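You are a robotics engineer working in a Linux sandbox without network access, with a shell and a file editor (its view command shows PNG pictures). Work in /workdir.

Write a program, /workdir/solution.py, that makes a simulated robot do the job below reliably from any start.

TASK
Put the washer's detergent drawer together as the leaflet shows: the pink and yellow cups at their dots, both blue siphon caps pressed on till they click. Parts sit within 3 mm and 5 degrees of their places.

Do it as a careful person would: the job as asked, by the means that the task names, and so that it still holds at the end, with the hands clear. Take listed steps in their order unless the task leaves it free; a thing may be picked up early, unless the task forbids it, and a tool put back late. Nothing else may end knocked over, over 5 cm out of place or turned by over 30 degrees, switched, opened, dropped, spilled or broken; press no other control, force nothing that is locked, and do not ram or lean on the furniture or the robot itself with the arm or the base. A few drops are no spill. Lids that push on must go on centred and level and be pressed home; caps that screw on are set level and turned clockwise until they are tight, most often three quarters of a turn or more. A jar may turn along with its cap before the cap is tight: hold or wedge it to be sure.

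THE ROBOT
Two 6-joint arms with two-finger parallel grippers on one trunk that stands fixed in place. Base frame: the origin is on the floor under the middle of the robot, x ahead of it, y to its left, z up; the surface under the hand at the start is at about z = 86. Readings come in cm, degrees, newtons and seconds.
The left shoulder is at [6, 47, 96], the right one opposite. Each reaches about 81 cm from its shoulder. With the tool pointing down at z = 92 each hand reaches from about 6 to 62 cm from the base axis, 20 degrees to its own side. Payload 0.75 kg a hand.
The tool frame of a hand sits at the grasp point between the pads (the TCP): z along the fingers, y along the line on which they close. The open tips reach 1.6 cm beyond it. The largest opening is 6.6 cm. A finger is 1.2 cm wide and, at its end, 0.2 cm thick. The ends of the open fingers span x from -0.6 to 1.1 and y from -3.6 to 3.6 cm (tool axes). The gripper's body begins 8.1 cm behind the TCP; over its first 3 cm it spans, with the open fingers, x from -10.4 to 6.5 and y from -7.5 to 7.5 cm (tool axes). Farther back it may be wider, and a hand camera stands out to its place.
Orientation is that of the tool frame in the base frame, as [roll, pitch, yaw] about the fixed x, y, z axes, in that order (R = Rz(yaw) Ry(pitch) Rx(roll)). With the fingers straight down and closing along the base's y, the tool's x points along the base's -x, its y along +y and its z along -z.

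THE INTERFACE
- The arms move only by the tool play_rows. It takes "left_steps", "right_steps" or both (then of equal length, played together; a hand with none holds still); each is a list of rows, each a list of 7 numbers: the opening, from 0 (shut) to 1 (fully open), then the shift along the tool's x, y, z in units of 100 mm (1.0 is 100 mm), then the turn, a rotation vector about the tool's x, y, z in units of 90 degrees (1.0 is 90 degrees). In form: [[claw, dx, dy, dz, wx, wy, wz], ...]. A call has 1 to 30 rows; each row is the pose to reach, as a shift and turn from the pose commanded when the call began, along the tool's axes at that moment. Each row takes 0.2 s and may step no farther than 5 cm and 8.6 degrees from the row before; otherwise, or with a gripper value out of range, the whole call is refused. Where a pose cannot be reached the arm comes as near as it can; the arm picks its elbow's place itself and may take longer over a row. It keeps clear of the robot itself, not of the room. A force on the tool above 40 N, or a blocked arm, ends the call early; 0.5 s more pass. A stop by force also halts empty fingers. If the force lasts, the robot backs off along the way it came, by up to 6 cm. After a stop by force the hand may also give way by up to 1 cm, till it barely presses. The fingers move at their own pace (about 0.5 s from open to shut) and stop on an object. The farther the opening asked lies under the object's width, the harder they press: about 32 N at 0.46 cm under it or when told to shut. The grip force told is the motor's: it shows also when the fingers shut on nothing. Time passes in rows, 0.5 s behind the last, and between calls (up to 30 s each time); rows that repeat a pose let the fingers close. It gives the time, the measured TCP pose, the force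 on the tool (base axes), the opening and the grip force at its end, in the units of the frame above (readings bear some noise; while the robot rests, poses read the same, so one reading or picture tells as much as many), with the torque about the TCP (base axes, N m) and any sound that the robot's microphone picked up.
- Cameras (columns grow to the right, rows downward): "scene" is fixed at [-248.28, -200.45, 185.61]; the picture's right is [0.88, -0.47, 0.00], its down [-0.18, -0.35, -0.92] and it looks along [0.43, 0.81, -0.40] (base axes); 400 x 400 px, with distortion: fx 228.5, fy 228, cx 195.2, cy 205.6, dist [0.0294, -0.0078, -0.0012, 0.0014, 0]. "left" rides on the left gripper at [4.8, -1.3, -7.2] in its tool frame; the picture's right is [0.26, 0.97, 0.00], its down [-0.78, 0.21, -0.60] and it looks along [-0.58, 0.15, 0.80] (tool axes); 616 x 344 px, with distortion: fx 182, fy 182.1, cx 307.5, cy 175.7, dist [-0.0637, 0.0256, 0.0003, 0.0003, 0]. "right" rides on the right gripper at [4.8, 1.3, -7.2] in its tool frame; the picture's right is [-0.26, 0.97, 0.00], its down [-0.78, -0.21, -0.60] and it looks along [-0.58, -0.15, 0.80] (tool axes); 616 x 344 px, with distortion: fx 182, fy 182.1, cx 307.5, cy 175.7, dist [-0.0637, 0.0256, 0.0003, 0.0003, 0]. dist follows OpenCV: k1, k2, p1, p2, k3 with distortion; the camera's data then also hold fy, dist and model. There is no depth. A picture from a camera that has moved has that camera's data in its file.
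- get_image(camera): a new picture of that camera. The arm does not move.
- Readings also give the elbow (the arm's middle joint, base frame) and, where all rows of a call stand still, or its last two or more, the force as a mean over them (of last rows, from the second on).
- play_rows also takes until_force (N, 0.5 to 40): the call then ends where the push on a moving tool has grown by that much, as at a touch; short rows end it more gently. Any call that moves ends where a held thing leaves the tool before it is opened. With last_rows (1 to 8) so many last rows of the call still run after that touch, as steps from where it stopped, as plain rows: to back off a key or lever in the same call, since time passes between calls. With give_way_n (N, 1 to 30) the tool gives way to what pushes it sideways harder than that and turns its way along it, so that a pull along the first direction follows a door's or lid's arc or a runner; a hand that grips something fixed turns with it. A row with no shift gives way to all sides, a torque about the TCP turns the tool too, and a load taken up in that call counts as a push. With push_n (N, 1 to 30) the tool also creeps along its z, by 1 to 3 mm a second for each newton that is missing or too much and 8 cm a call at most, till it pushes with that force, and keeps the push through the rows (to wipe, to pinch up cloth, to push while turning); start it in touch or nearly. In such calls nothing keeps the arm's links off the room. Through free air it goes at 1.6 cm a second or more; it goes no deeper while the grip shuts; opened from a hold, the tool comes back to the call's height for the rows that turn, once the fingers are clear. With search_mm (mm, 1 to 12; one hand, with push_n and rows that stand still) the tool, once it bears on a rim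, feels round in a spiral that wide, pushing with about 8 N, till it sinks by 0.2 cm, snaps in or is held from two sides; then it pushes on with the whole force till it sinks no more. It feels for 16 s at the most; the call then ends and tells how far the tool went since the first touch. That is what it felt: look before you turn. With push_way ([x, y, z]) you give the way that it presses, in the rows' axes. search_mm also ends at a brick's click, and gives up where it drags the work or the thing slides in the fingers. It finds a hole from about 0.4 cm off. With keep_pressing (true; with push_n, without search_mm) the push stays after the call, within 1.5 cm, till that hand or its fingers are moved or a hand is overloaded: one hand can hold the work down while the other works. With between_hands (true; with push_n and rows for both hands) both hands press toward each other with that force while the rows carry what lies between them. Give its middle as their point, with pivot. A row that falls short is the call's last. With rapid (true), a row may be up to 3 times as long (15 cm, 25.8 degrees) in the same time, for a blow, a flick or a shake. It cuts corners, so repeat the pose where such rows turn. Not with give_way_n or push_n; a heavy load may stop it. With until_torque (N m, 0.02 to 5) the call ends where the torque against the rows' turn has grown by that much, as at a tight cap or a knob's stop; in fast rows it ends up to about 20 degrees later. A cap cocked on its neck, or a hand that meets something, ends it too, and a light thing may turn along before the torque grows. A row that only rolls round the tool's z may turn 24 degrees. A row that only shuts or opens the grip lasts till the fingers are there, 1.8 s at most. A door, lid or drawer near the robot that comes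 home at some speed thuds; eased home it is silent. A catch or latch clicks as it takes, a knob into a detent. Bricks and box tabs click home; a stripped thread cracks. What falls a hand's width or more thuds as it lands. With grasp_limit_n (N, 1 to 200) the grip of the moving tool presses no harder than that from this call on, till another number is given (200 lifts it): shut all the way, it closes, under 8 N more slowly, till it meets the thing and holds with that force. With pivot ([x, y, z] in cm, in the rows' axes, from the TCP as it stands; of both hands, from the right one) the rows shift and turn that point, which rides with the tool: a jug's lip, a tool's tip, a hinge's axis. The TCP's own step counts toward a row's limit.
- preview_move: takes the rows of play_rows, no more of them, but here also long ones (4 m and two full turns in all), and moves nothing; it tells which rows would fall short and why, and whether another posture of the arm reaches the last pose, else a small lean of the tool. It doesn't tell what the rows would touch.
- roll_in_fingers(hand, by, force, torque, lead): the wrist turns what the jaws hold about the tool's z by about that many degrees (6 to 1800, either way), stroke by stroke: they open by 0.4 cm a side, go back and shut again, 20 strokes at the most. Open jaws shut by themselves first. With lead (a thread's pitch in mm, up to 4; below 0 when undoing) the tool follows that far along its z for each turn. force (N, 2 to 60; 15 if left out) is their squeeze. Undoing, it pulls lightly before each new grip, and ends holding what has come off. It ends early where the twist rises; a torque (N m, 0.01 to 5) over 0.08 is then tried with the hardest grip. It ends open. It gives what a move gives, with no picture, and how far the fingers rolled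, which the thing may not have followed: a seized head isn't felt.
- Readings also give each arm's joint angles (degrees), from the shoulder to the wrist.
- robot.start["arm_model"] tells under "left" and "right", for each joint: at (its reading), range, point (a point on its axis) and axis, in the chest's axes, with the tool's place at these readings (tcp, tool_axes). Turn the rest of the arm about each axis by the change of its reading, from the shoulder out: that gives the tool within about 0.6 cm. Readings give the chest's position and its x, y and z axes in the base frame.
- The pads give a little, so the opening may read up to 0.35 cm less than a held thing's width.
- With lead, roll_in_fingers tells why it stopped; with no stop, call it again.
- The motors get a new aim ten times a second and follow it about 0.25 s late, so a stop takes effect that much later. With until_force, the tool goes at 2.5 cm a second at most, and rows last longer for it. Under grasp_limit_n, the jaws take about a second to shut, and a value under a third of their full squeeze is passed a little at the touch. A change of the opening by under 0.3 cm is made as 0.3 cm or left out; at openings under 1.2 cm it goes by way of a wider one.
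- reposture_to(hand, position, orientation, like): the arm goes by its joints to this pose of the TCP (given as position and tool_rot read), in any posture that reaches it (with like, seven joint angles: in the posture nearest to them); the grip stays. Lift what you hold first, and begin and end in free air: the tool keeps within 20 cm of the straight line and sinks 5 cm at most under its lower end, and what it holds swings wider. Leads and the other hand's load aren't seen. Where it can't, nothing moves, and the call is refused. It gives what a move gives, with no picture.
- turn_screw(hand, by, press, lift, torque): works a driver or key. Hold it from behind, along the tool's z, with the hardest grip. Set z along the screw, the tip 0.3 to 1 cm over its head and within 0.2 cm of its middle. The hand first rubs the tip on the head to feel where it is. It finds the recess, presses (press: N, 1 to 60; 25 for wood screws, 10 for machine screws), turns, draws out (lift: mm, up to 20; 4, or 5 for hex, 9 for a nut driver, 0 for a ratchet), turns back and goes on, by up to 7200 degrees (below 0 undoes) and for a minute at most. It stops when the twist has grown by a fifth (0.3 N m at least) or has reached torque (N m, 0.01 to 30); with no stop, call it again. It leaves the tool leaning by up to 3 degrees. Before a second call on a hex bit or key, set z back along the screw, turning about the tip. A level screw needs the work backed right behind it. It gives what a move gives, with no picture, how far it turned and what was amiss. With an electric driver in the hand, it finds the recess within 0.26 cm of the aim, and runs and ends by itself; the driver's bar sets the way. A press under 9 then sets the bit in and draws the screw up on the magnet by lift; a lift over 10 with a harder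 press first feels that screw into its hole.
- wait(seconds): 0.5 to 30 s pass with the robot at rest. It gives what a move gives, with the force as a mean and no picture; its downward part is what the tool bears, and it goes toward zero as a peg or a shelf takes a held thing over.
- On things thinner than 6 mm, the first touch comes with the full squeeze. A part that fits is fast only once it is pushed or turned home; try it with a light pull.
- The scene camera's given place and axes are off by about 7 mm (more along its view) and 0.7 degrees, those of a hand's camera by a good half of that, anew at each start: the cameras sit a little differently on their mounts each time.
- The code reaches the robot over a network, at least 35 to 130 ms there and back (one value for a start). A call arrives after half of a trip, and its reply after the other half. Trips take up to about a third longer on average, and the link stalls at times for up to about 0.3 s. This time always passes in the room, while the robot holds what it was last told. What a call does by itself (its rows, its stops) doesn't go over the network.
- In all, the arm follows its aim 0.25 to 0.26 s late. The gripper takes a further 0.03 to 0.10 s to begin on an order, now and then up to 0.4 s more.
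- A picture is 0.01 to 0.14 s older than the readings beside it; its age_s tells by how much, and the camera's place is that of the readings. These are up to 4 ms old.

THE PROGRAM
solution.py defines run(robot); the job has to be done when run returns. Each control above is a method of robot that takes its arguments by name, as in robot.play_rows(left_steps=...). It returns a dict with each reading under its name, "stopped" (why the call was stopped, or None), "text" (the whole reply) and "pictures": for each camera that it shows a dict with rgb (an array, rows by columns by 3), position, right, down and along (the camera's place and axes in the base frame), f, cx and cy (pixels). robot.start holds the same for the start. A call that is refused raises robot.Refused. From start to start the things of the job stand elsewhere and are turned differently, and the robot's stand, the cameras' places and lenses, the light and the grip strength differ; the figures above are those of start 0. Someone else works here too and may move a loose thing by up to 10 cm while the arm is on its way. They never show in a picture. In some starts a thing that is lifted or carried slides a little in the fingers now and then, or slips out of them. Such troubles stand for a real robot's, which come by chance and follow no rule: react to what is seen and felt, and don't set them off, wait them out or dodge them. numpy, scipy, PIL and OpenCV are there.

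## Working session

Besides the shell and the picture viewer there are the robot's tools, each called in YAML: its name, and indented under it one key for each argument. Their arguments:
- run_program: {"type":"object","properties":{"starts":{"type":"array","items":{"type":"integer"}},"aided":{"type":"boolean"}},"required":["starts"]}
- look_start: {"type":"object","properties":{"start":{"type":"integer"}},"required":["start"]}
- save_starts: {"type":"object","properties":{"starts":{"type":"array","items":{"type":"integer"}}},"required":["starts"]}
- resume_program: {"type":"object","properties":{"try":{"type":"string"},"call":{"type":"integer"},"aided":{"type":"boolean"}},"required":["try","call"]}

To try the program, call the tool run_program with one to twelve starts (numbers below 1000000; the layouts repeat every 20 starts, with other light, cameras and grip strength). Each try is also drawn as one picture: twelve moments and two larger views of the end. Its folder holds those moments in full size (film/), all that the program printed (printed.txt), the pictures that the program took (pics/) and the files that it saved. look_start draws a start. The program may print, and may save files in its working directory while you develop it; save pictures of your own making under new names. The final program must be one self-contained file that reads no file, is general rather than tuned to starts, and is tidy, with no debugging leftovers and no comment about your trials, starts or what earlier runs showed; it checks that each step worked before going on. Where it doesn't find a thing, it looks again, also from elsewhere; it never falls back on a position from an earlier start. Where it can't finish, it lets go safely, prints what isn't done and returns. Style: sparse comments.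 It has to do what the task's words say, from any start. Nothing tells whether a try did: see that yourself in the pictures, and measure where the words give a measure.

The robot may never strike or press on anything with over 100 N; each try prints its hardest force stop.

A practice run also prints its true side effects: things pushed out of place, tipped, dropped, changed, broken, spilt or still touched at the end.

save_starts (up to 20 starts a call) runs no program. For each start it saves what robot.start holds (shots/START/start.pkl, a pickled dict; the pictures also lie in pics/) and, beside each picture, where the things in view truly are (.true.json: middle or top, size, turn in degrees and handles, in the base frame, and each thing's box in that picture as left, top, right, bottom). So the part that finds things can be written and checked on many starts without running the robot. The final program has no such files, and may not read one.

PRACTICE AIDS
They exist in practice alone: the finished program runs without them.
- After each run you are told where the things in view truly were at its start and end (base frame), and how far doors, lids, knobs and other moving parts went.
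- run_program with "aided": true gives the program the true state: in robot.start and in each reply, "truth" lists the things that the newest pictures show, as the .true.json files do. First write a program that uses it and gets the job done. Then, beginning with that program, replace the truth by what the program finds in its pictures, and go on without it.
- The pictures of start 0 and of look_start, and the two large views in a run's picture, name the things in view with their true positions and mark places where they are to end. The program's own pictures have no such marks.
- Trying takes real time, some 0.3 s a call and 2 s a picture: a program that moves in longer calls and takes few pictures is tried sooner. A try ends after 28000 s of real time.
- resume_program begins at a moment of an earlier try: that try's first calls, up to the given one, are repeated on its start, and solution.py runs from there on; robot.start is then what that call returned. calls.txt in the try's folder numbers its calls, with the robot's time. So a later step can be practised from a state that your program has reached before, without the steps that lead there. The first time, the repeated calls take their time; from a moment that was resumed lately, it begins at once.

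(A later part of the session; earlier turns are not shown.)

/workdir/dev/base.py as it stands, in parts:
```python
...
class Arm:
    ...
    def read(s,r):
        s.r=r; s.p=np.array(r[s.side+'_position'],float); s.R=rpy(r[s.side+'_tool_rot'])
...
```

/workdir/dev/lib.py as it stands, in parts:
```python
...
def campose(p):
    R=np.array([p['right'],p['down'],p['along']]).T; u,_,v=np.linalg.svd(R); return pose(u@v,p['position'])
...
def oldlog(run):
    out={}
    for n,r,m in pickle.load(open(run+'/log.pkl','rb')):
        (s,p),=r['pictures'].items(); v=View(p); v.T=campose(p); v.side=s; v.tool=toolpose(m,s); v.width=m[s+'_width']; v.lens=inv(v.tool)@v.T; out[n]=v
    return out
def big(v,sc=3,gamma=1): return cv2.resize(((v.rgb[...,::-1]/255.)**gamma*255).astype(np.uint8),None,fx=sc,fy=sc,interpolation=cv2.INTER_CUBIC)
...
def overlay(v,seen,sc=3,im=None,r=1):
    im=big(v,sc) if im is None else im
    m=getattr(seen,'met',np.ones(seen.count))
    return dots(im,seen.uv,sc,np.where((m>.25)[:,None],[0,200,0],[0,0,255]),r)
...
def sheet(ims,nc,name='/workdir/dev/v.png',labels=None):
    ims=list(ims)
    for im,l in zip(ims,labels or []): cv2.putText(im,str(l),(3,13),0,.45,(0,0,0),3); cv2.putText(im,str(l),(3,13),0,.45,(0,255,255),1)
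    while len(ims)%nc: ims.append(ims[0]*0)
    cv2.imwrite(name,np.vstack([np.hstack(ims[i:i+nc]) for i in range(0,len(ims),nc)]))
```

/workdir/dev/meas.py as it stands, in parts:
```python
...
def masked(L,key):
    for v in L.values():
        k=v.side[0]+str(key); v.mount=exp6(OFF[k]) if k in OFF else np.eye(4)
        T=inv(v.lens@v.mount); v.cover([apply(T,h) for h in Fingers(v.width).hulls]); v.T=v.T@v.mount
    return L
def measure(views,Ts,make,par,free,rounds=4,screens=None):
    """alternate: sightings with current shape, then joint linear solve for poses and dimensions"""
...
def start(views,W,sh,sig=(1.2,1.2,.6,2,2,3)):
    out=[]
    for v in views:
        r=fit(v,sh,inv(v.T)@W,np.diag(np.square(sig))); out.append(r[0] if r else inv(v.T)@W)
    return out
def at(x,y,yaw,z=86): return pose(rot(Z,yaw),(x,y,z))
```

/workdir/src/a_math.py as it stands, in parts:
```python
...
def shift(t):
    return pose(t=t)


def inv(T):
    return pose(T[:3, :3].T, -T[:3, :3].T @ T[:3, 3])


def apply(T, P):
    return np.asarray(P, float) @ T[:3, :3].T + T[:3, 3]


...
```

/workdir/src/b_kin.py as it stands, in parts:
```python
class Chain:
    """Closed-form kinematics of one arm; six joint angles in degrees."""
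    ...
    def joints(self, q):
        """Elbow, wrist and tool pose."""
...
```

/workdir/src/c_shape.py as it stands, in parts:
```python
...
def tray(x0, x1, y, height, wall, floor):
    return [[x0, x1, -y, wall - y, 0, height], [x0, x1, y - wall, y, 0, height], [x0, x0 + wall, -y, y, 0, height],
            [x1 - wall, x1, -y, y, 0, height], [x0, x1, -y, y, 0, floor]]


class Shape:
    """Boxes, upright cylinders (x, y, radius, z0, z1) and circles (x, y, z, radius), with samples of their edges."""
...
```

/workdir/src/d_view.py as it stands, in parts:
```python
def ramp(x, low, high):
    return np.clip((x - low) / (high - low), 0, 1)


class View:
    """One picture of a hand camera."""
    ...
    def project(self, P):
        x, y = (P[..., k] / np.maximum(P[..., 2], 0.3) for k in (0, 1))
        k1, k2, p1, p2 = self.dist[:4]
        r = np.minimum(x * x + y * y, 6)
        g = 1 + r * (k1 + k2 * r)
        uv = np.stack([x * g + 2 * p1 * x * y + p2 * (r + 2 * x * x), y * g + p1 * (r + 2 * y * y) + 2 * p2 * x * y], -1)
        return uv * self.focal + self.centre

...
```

View /workdir/dev/v.png

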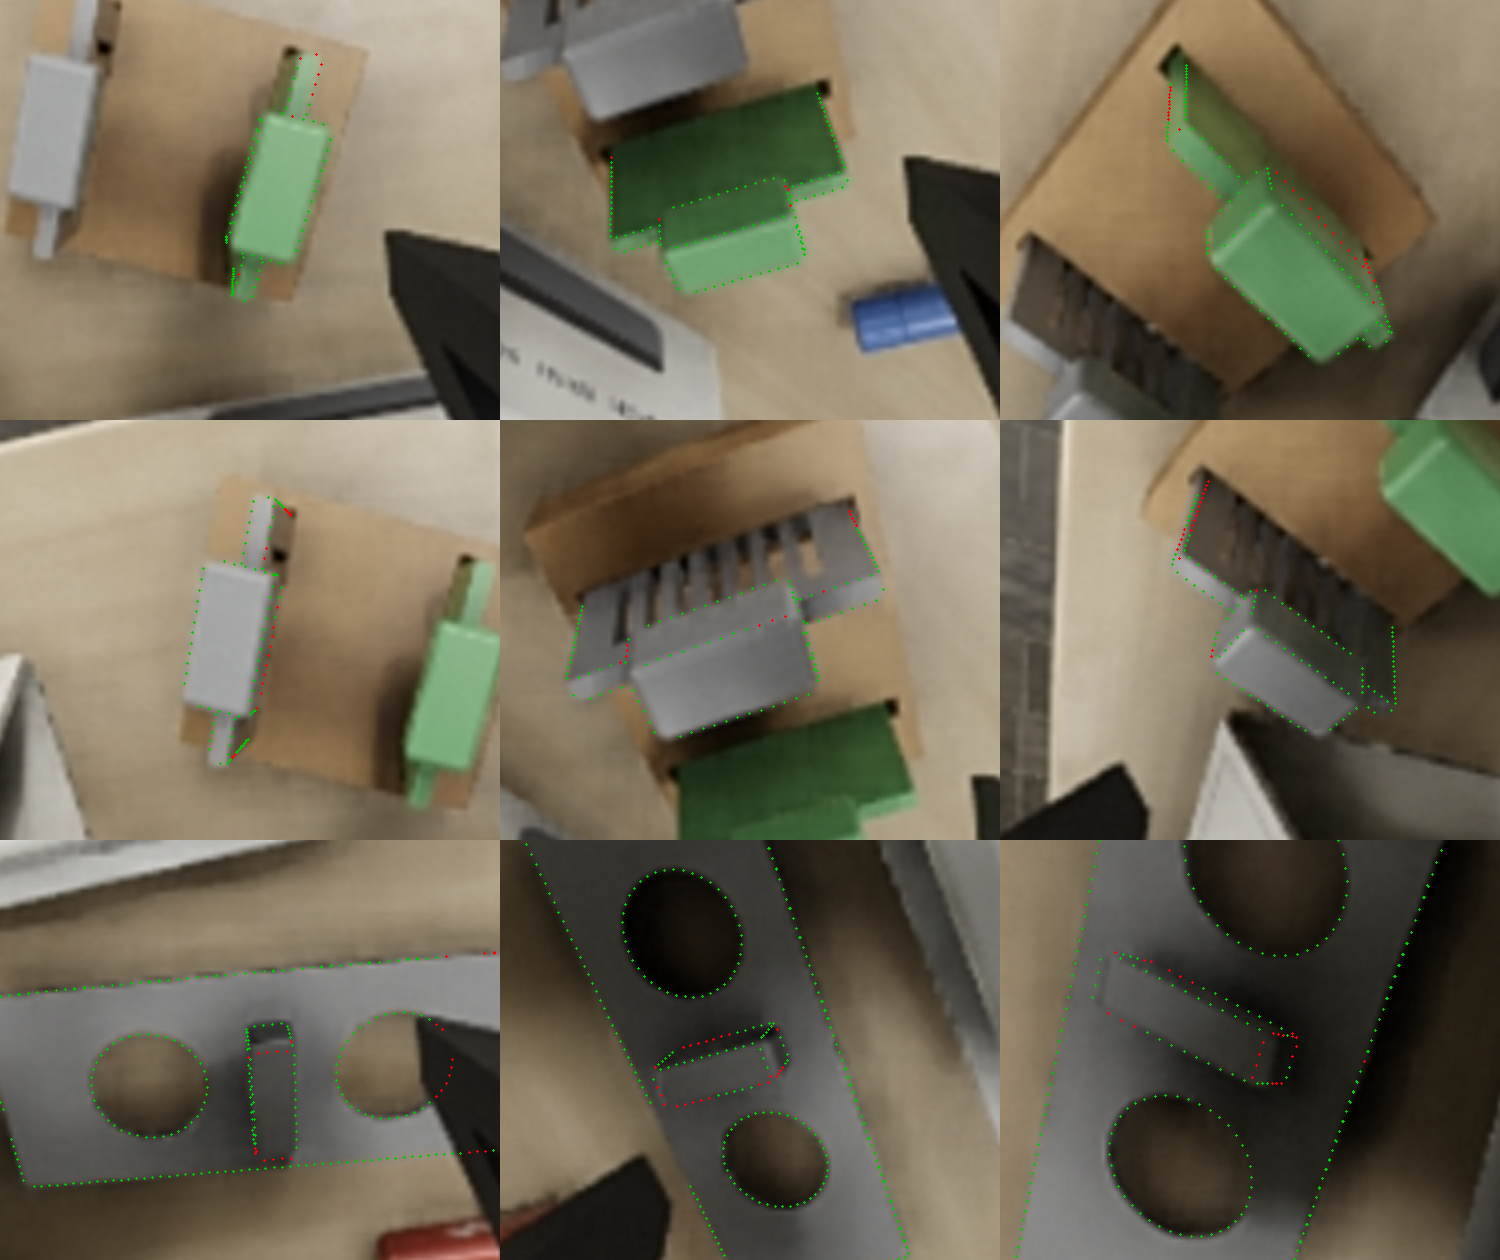

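```bash
cd /workdir && cat >> dev/meas.py <<'E'
def ortho(v,T,origin,ex,ey,rx,ry,ppc=80,gamma=1,stretch=True):
    xs=np.arange(rx[0],rx[1],1/ppc); ys=np.arange(ry[1],ry[0],-1/ppc)
    P=np.array(origin)+xs[None,:,None]*np.array(ex)+ys[:,None,None]*np.array(ey)
    uv=v.project(apply(T,P)).astype(np.float32); im=cv2.remap(v.rgb[...,::-1].copy(),uv[...,0],uv[...,1],cv2.INTER_CUBIC)
    if stretch:
        lo,hi=np.percentile(im[im>50] if (im>50).any() else im,(1,99.5)); im=(np.clip((im-lo*.8)/(hi-lo*.8),0,1)*255).astype(np.uint8)
    for x in np.arange(np.ceil(rx[0]*2)/2,rx[1],.5):
        u=int(round((x-rx[0])*ppc))
        if x%1==0: cv2.putText(im,f'{x:.0f}',(u-5,26),0,0.4,(0,0,255),1)
        for y in np.arange(np.ceil(ry[0]*2)/2,ry[1],.5): cv2.drawMarker(im,(u,int(round((ry[1]-y)*ppc))),(0,0,255),0,5 if x%1==0 and y%1==0 else 2,1)
    for y in range(int(np.ceil(ry[0])),int(ry[1])+1): cv2.putText(im,str(y),(0,int((ry[1]-y)*ppc)+4),0,0.4,(0,0,255),1)
    return im
def shell(p):
    w=p['w']
    return Shape('pale',tray(p['x0'],11.45,6,5.2,w,p['zf'])+[[p['x0'],11.45,p['yd']-w/2,p['yd']+w/2,0,p['hd']],[p['xc']-w/2,p['xc']+w/2,p['yd'],6,0,p['hc']],
      [-11.45,p['xf'],-p['yf'],p['yf'],0,p['hf']],[p['xf'],p['x0'],-p['yn'],p['yn'],0,p['hf']]],
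      dots=[(p['xp'],p['yp'],p['zf']+.02,p['rd']),(p['xp']+7,p['yp'],p['zf']+.02,p['rd'])],bevel=.06,corner=0,step=.3)
SP=dict(w=.3,x0=-10.6,zf=.3,yd=-.2,hd=5.2,xc=5.06,hc=5.2,xf=-11.15,yf=4.2,hf=5.0,yn=3.4,xp=-6.17,yp=2.83,rd=1.48)
E
cat > dev/m3.py <<'E'
exec(open('dev/meas.py').read())
L=masked(oldlog('runs/005_start0'),0); M=masked(oldlog('runs/006_start11'),11)
n1=['sh-7','sh0','sh7','shhi','shend1','shend2','shend3','shend4','shside','shback','shback2']; n2=list('abdefghijk')
sh=shell(SP); t=time.time()
T1=start([L[n] for n in n1],at(48.5,22.6,88),sh,(1.,1.,.7,2,2,2)); T2=start([M[n] for n in n2],at(49,20.2,-90),sh,(1.2,1.2,.7,2,2,3)); print(time.time()-t)
views=[L[n] for n in n1]+[M[n] for n in n2]
p,Ts,seen=measure(views,T1+T2,shell,SP,list(SP))
pickle.dump((p,dict(zip(n1+n2,Ts))),open('dev/sh2.pkl','wb'))
sheet([overlay(v,s,1,r=0)[:260,120:500] for v,s in zip(views,seen)],4,labels=n1+n2)
E
python3 dev/m3.py
```

```text
2.9031529426574707
{'w': '0.34~0.00', 'x0': '-10.58~0.01', 'zf': '0.36~0.02', 'yd': '-0.15~0.00', 'hd': '5.21~0.01', 'xc': '5.10~0.01', 'hc': '5.13~0.01', 'xf': '-11.10~0.01', 'yf': '4.52~0.01', 'hf': '4.97~0.01', 'yn': '3.47~0.03', 'xp': '-6.16~0.01', 'yp': '2.85~0.01', 'rd': '1.50~0.01'} [0.66, 0.68, 0.61, 0.66, 0.51, 0.55, 0.59, 0.6, 0.49, 0.65, 0.58, 0.46, 0.42, 0.51, 0.53, 0.45, 0.45, 0.47, 0.55, 0.23, 0.21]
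```

View /workdir/dev/v.png

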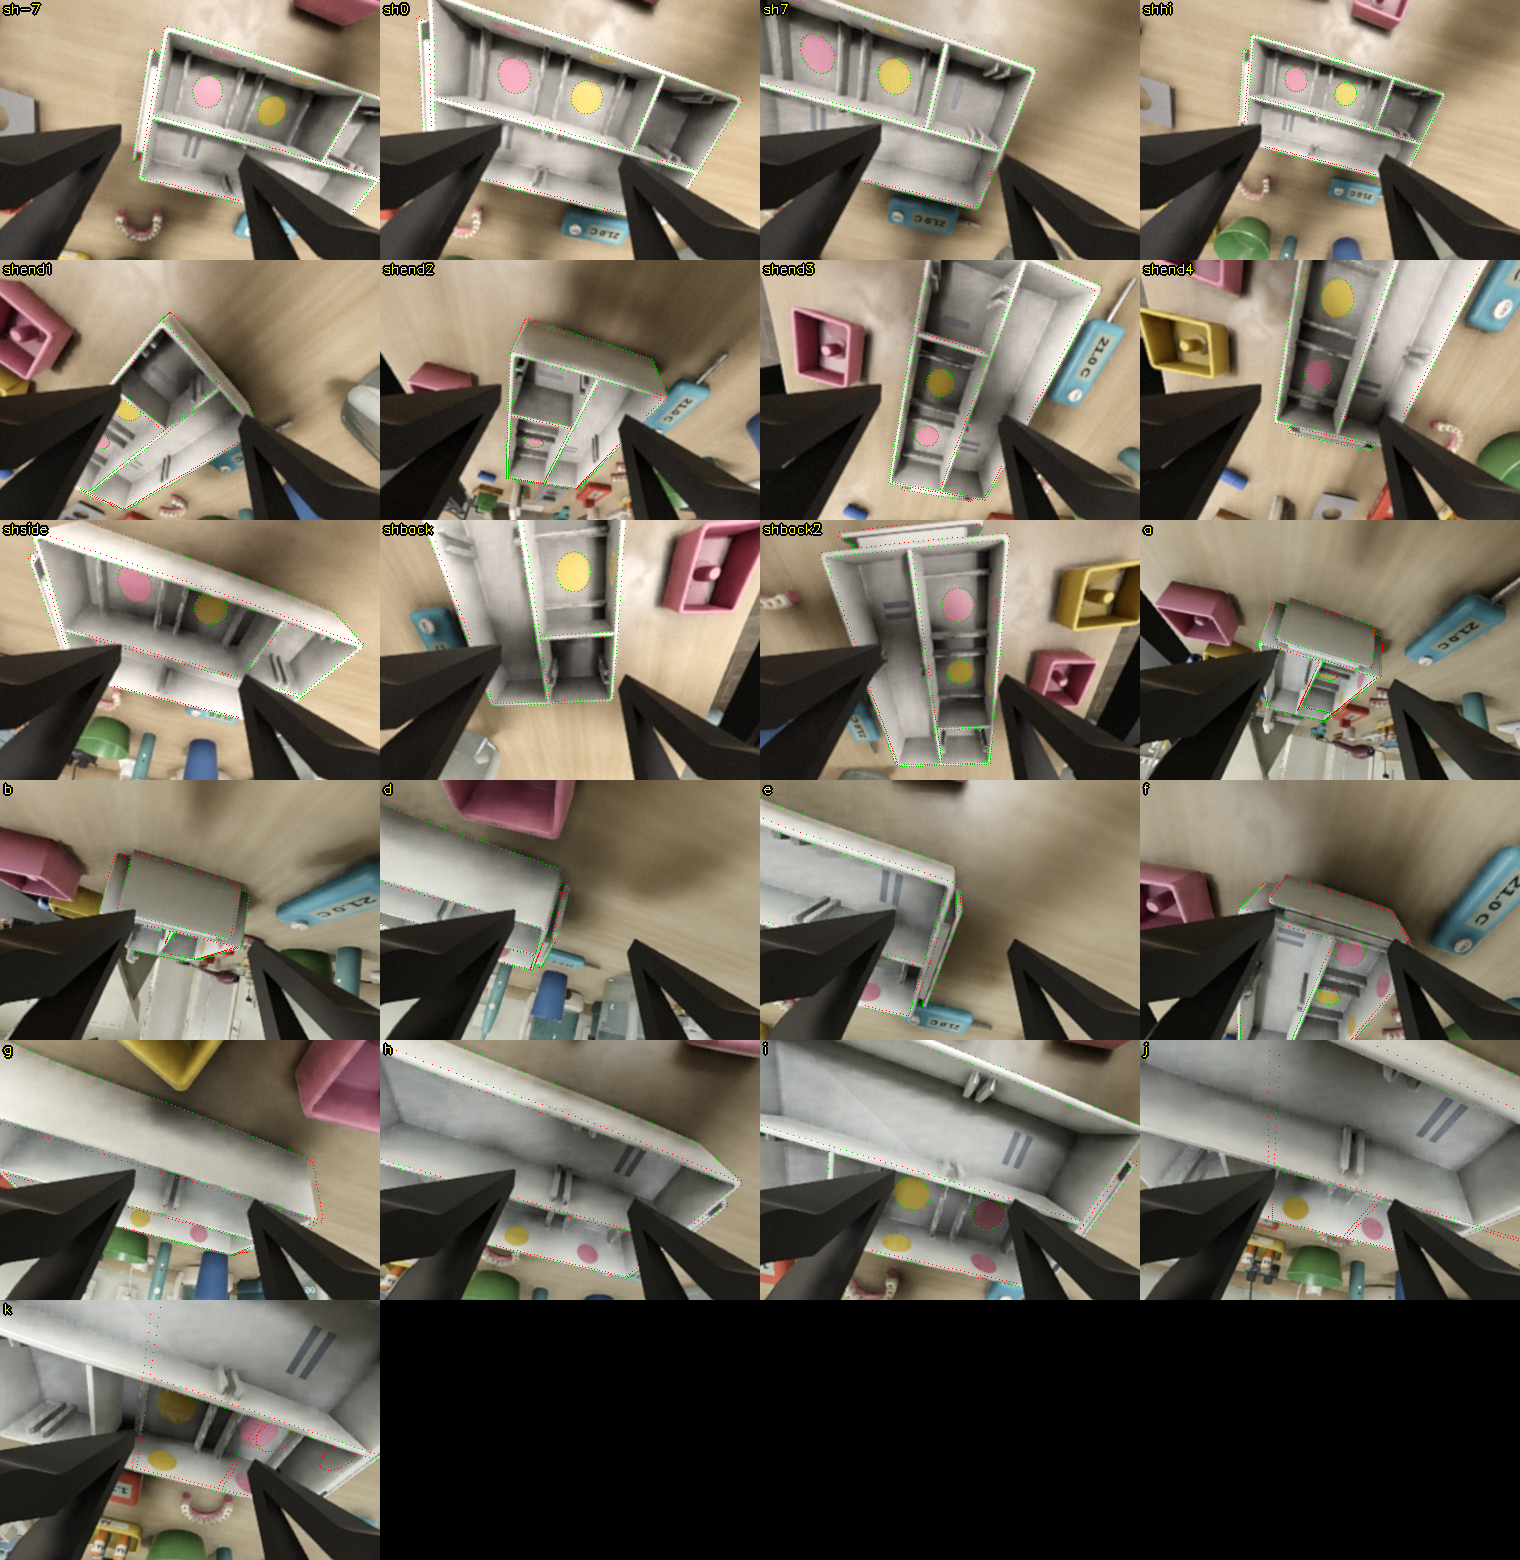

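```bash
cd /workdir && cat > dev/m4.py <<'E'
exec(open('dev/meas.py').read())
L=masked(oldlog('runs/005_start0'),0); L.update(masked(oldlog('runs/006_start11'),11))
p,T=pickle.load(open('dev/sh2.pkl','rb'))
for n in ('j','k'):
    r=[fit(L[n],shell(p),T[n]@shift((dx,0,0)),np.diag(np.square([1.2,1.2,.7,2,2,3]))) for dx in (-6,-4,-2,2,4,6)]; r=max([x for x in r if x],key=lambda x:x[3]); T[n]=r[0]; print(r[3])
pickle.dump((p,T),open('dev/sh2.pkl','wb'))
def o(n,*a): return ortho(L[n],T[n],*a,ppc=75)[:450,:375]
ims=[o('j',(0,-.65,0),X,Z,(-4,1),(0,6)),o('h',(0,-.65,0),X,Z,(-4,1),(0,6)),o('k',(0,5.35,0),X,Z,(6.5,11.5),(0,6)),o('shside',(0,.35,0),X,Z,(6.5,11.5),(0,6)),
 o('i',(0,0,4.8),X,Y,(-4,1),(-6.2,-.2)),o('k',(0,0,4.8),X,Y,(-4,1),(-4.2,1.8)),o('sh7',(0,0,4.8),X,Y,(6.5,11.5),(0,6)),o('shback',(0,0,4.8),X,Y,(6.5,11.5),(0,6)),
 o('f',(0,0,5),X,Y,(-13,-8),(-6,0)),o('sh-7',(0,0,5),X,Y,(-13,-8),(0,6)),o('i',(0,0,5),X,Y,(-13,-8),(-6,0)),o('shback2',(0,0,5),X,Y,(-13,-8),(0,6))]
sheet(ims,4)
E
python3 dev/m4.py
```

```text
0.26570873181703547
0.3192867239771875
```

View /workdir/dev/v.png

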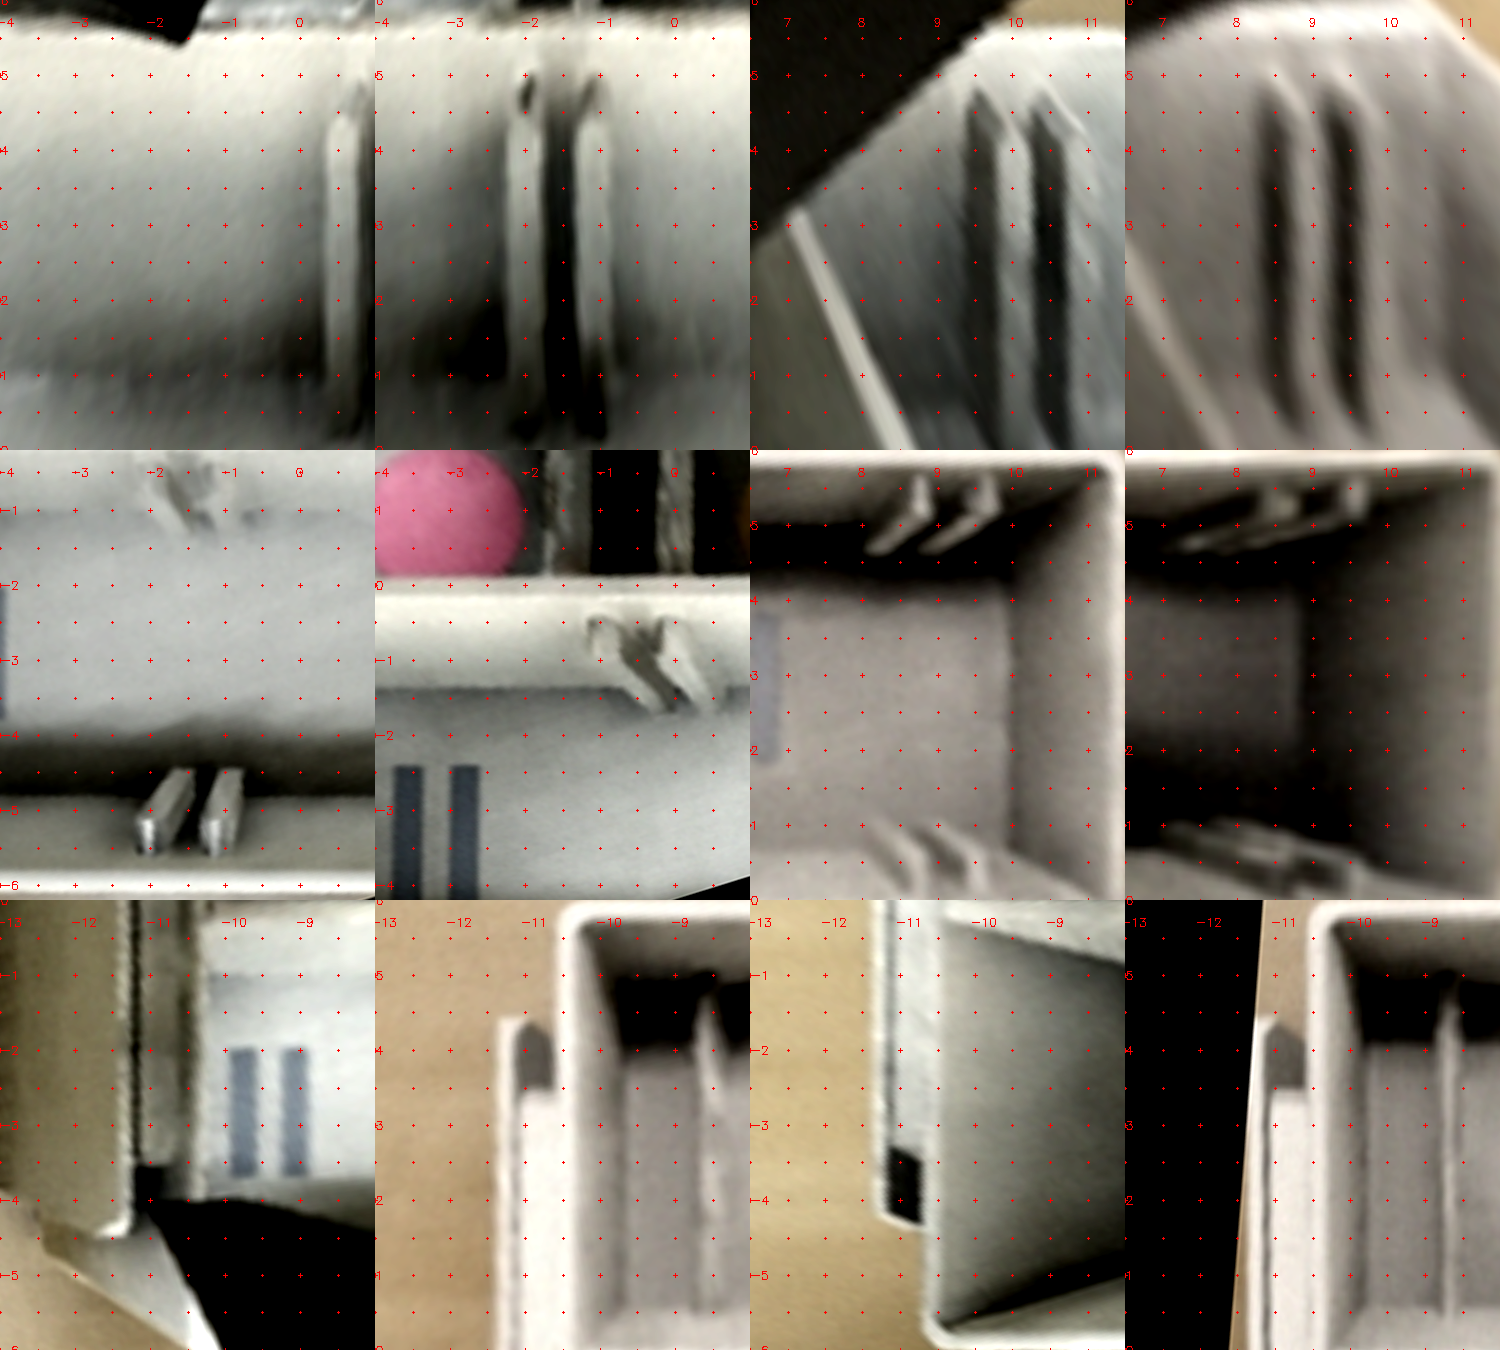

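```bash
cd /workdir
cat > dev/t9.py <<'E'
exec(open('dev/meas.py').read())
ims=[]
for s in (1,4,9,18,2,15):
    d=pickle.load(open(f'shots/{s}/start.pkl','rb')); v=View(d['pictures']['right']); T=campose(d['pictures']['right'])
    o=[o for o in json.load(open(f'shots/{s}/pics/000_right.true.json'))['things'] if 'leaflet' in o['name']][0]
    W=at(*o['centre'][:2],o['yaw']+90); t=np.linspace(0,1,30)[:,None]; P=[]
    for y in (-21,21): P+=[np.array([-9.65,y,0])+t*[9.65,0,26.5],np.array([9.65,y,0])+t*[-9.65,0,26.5],np.array([-9.65,y,0])+t*[19.3,0,0]]
    ims.append(dots(big(v,1),v.project(apply(inv(T)@W,np.vstack(P))),1,r=0))
sheet(ims,2)
E
python3 dev/t9.py
```

```text
(no output)
```

View /workdir/dev/v.png

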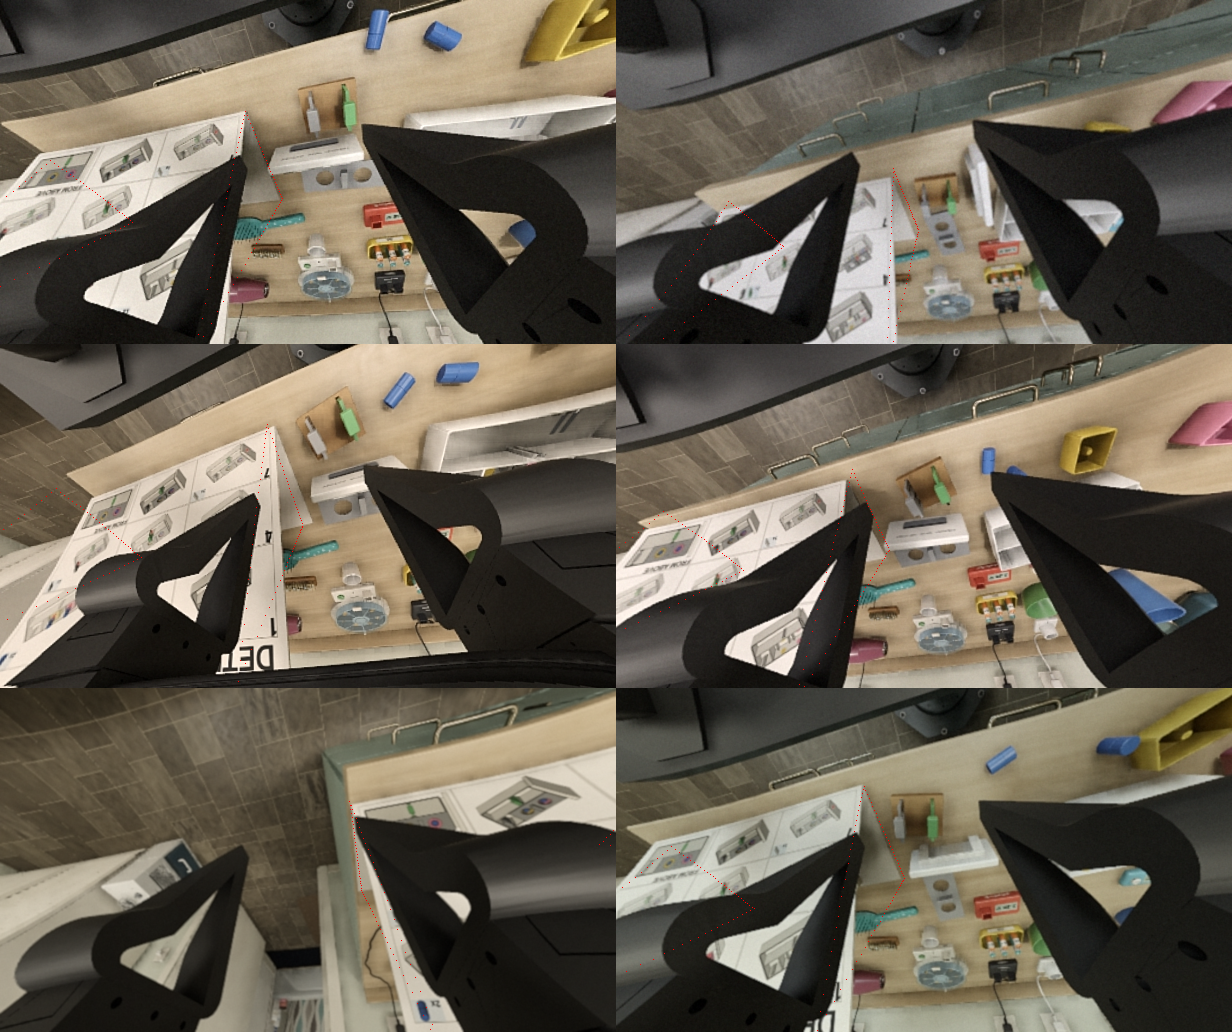

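```bash
cd /workdir && cat > dev/t5.py <<'E'
exec(open('dev/lib.py').read())
for s in (1,9,16):
    d=pickle.load(open(f'runs/008_start{s}/data.pkl','rb')); st=pickle.load(open(f'shots/{s}/start.pkl','rb'))
    for side in ('left','right'):
        if (s,side)==(1,'right'): continue
        K=Chain(st['arm_model'][side],st['chest position']); D=[x for x in d if x[0]==side and x[1]!='claw']
        print(s,side)
        for k in range(4):
            seg=D[35*k:35*k+35]; ramp=[x for x in seg if x[1]=='ramp']; e=np.array([x[5]-x[4] for x in ramp]); a,b=e[7:10].mean(0),e[17:20].mean(0)
            q=ramp[0][4]; el,wr,T=K.joints(q); r=lambda p: np.hypot(*(p-K.shoulder)[:2])
            print('  r el,wr,tcp',np.round([r(el),r(wr),r(T[:3,3])]),'sag',((a+b)/2).round(2),'fr',(np.abs(a-b)/2).round(2))
E
python3 dev/t5.py; grep -n -i "click\|sound" -r runs/*/printed.txt | head -3; python3 - <<'E'
import pickle
l=pickle.load(open('/workdir/runs/008_start9/log.pkl','rb')); print(l[0][2]['text']); print(l[0][2].keys()); print(l[0][1].keys())
E
```

```text
1 left
  r el,wr,tcp [ 7. 36. 37.] sag [-0.07  0.67  0.73  0.06 -0.03 -0.12] fr [0.18 0.36 0.19 0.19 0.22 0.26]
  r el,wr,tcp [19. 49. 52.] sag [ 0.04  1.09  0.79 -0.   -0.1   0.19] fr [0.19 0.46 0.07 0.2  0.38 0.19]
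  r el,wr,tcp [22. 52. 60.] sag [-0.04  1.31  0.64  0.18  0.01 -0.04] fr [0.2  0.82 0.62 0.17 0.29 0.31]
  r el,wr,tcp [ 6. 35. 35.] sag [ 0.1   0.71  0.6  -0.08  0.07  0.08] fr [0.16 0.58 0.59 0.22 0.06 0.16]
9 left
  r el,wr,tcp [ 7. 36. 37.] sag [ 0.02  0.82  0.56  0.04 -0.03  0.  ] fr [0.28 0.37 0.25 0.12 0.3  0.41]
  r el,wr,tcp [19. 49. 52.] sag [-0.03  1.21  0.58  0.12  0.06 -0.15] fr [0.23 0.75 0.43 0.15 0.04 0.2 ]
  r el,wr,tcp [22. 52. 60.] sag [0.04 1.29 0.68 0.17 0.1  0.04] fr [0.19 0.78 0.28 0.28 0.22 0.24]
  r el,wr,tcp [ 6. 35. 35.] sag [-0.07  0.76  0.54  0.05  0.06 -0.13] fr [0.28 0.4  0.3  0.14 0.24 0.43]
9 right
  r el,wr,tcp [13. 43. 43.] sag [-0.03  1.03  0.58  0.04  0.02 -0.03] fr [0.31 0.58 0.41 0.13 0.21 0.09]
  r el,wr,tcp [22. 52. 55.] sag [ 0.02  1.23  0.73  0.03 -0.04  0.1 ] fr [0.36 0.67 0.18 0.14 0.25 0.22]
  r el,wr,tcp [19. 48. 56.] sag [-0.    1.24  0.55  0.1   0.07  0.1 ] fr [0.34 0.77 0.34 0.21 0.22 0.07]
  r el,wr,tcp [ 9. 39. 39.] sag [-0.01  0.92  0.44  0.11  0.1   0.01] fr [0.27 0.52 0.39 0.2  0.2  0.02]
16 left
  r el,wr,tcp [ 7. 36. 37.] sag [ 0.    0.77  0.61 -0.01  0.01 -0.07] fr [0.3  0.52 0.49 0.2  0.14 0.32]
  r el,wr,tcp [19. 49. 52.] sag [-0.02  1.18  0.66  0.02  0.03  0.1 ] fr [0.3  0.75 0.6  0.19 0.01 0.32]
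  r el,wr,tcp [22. 52. 60.] sag [0.03 1.35 0.65 0.05 0.08 0.07] fr [0.24 0.79 0.39 0.28 0.09 0.08]
  r el,wr,tcp [ 6. 35. 35.] sag [ 0.07  0.74  0.51 -0.07  0.08  0.05] fr [0.3  0.47 0.39 0.17 0.21 0.34]
16 right
  r el,wr,tcp [13. 43. 43.] sag [-0.07  0.95  0.55  0.03 -0.07 -0.13] fr [0.27 0.55 0.39 0.14 0.15 0.44]
  r el,wr,tcp [22. 52. 55.] sag [-0.02  1.21  0.63 -0.   -0.14 -0.02] fr [0.23 0.57 0.09 0.19 0.39 0.35]
  r el,wr,tcp [19. 48. 56.] sag [ 0.    1.26  0.48  0.17  0.23 -0.11] fr [0.29 0.62 0.28 0.1  0.3  0.29]
  r el,wr,tcp [ 9. 39. 39.] sag [-0.03  0.93  0.42 -0.07  0.16 -0.02] fr [0.25 0.55 0.41 0.14 0.16 0.36]
time_s: 3.4
left_position: [32.14, 21.78, 109.05]
left_tool_rot: [179.1, -1.1, -179.9]
left_wrist_force: [2.1, -2.6, 0.3]
left_mean force: [1.84, -1.86, 0.79]
left_wrist_torque: [0.02, -0.02, 0.01]
left_width: 5.31
left_grip_force: 0.0
left_joint angles: [43.9, 2.0, 0.0, 81.8, 0.2, 97.7, 44.0]
left_elbow: [11.0, 42.1, 125.8]
right_position: [31.83, -16.05, 109.24]
right_tool_rot: [-179.0, -0.7, -179.8]
right_wrist_force: [-1.5, -1.5, -1.1]
right_mean force: [-1.72, -1.72, -1.52]
right_wrist_torque: [0.02, 0.03, -0.01]
right_width: 5.31
right_grip_force: 0.0
right_joint angles: [50.2, 10.1, 0.0, 70.8, -0.1, 100.4, 50.0]
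right_elbow: [13.12, -38.39, 124.5]
left joints allow a turn about the tool's z of: [210.0, -130.0]
right joints allow a turn about the tool's z of: [120.0, -220.0]
chest position: [0.0, -0.02, 96.01]
chest axes: [[1.0, 0.0, 0.0], [0.0, 1.0, 0.0], [0.0, 0.0, 1.0]]
dict_keys(['stopped', 'text', 'time_s', 'left_position', 'left_tool_rot', 'left_wrist_force', 'left_mean force', 'left_wrist_torque', 'left_width', 'left_grip_force', 'left_joint angles', 'left_elbow', 'right_position', 'right_tool_rot', 'right_wrist_force', 'right_mean force', 'right_wrist_torque', 'right_width', 'right_grip_force', 'right_joint angles', 'right_elbow', "left joints allow a turn about the tool's z of", "right joints allow a turn about the tool's z of", 'chest position', 'chest axes', 'truth', 'pictures'])
dict_keys(['stopped', 'text', 'taken', 'truth', 'pictures'])
```

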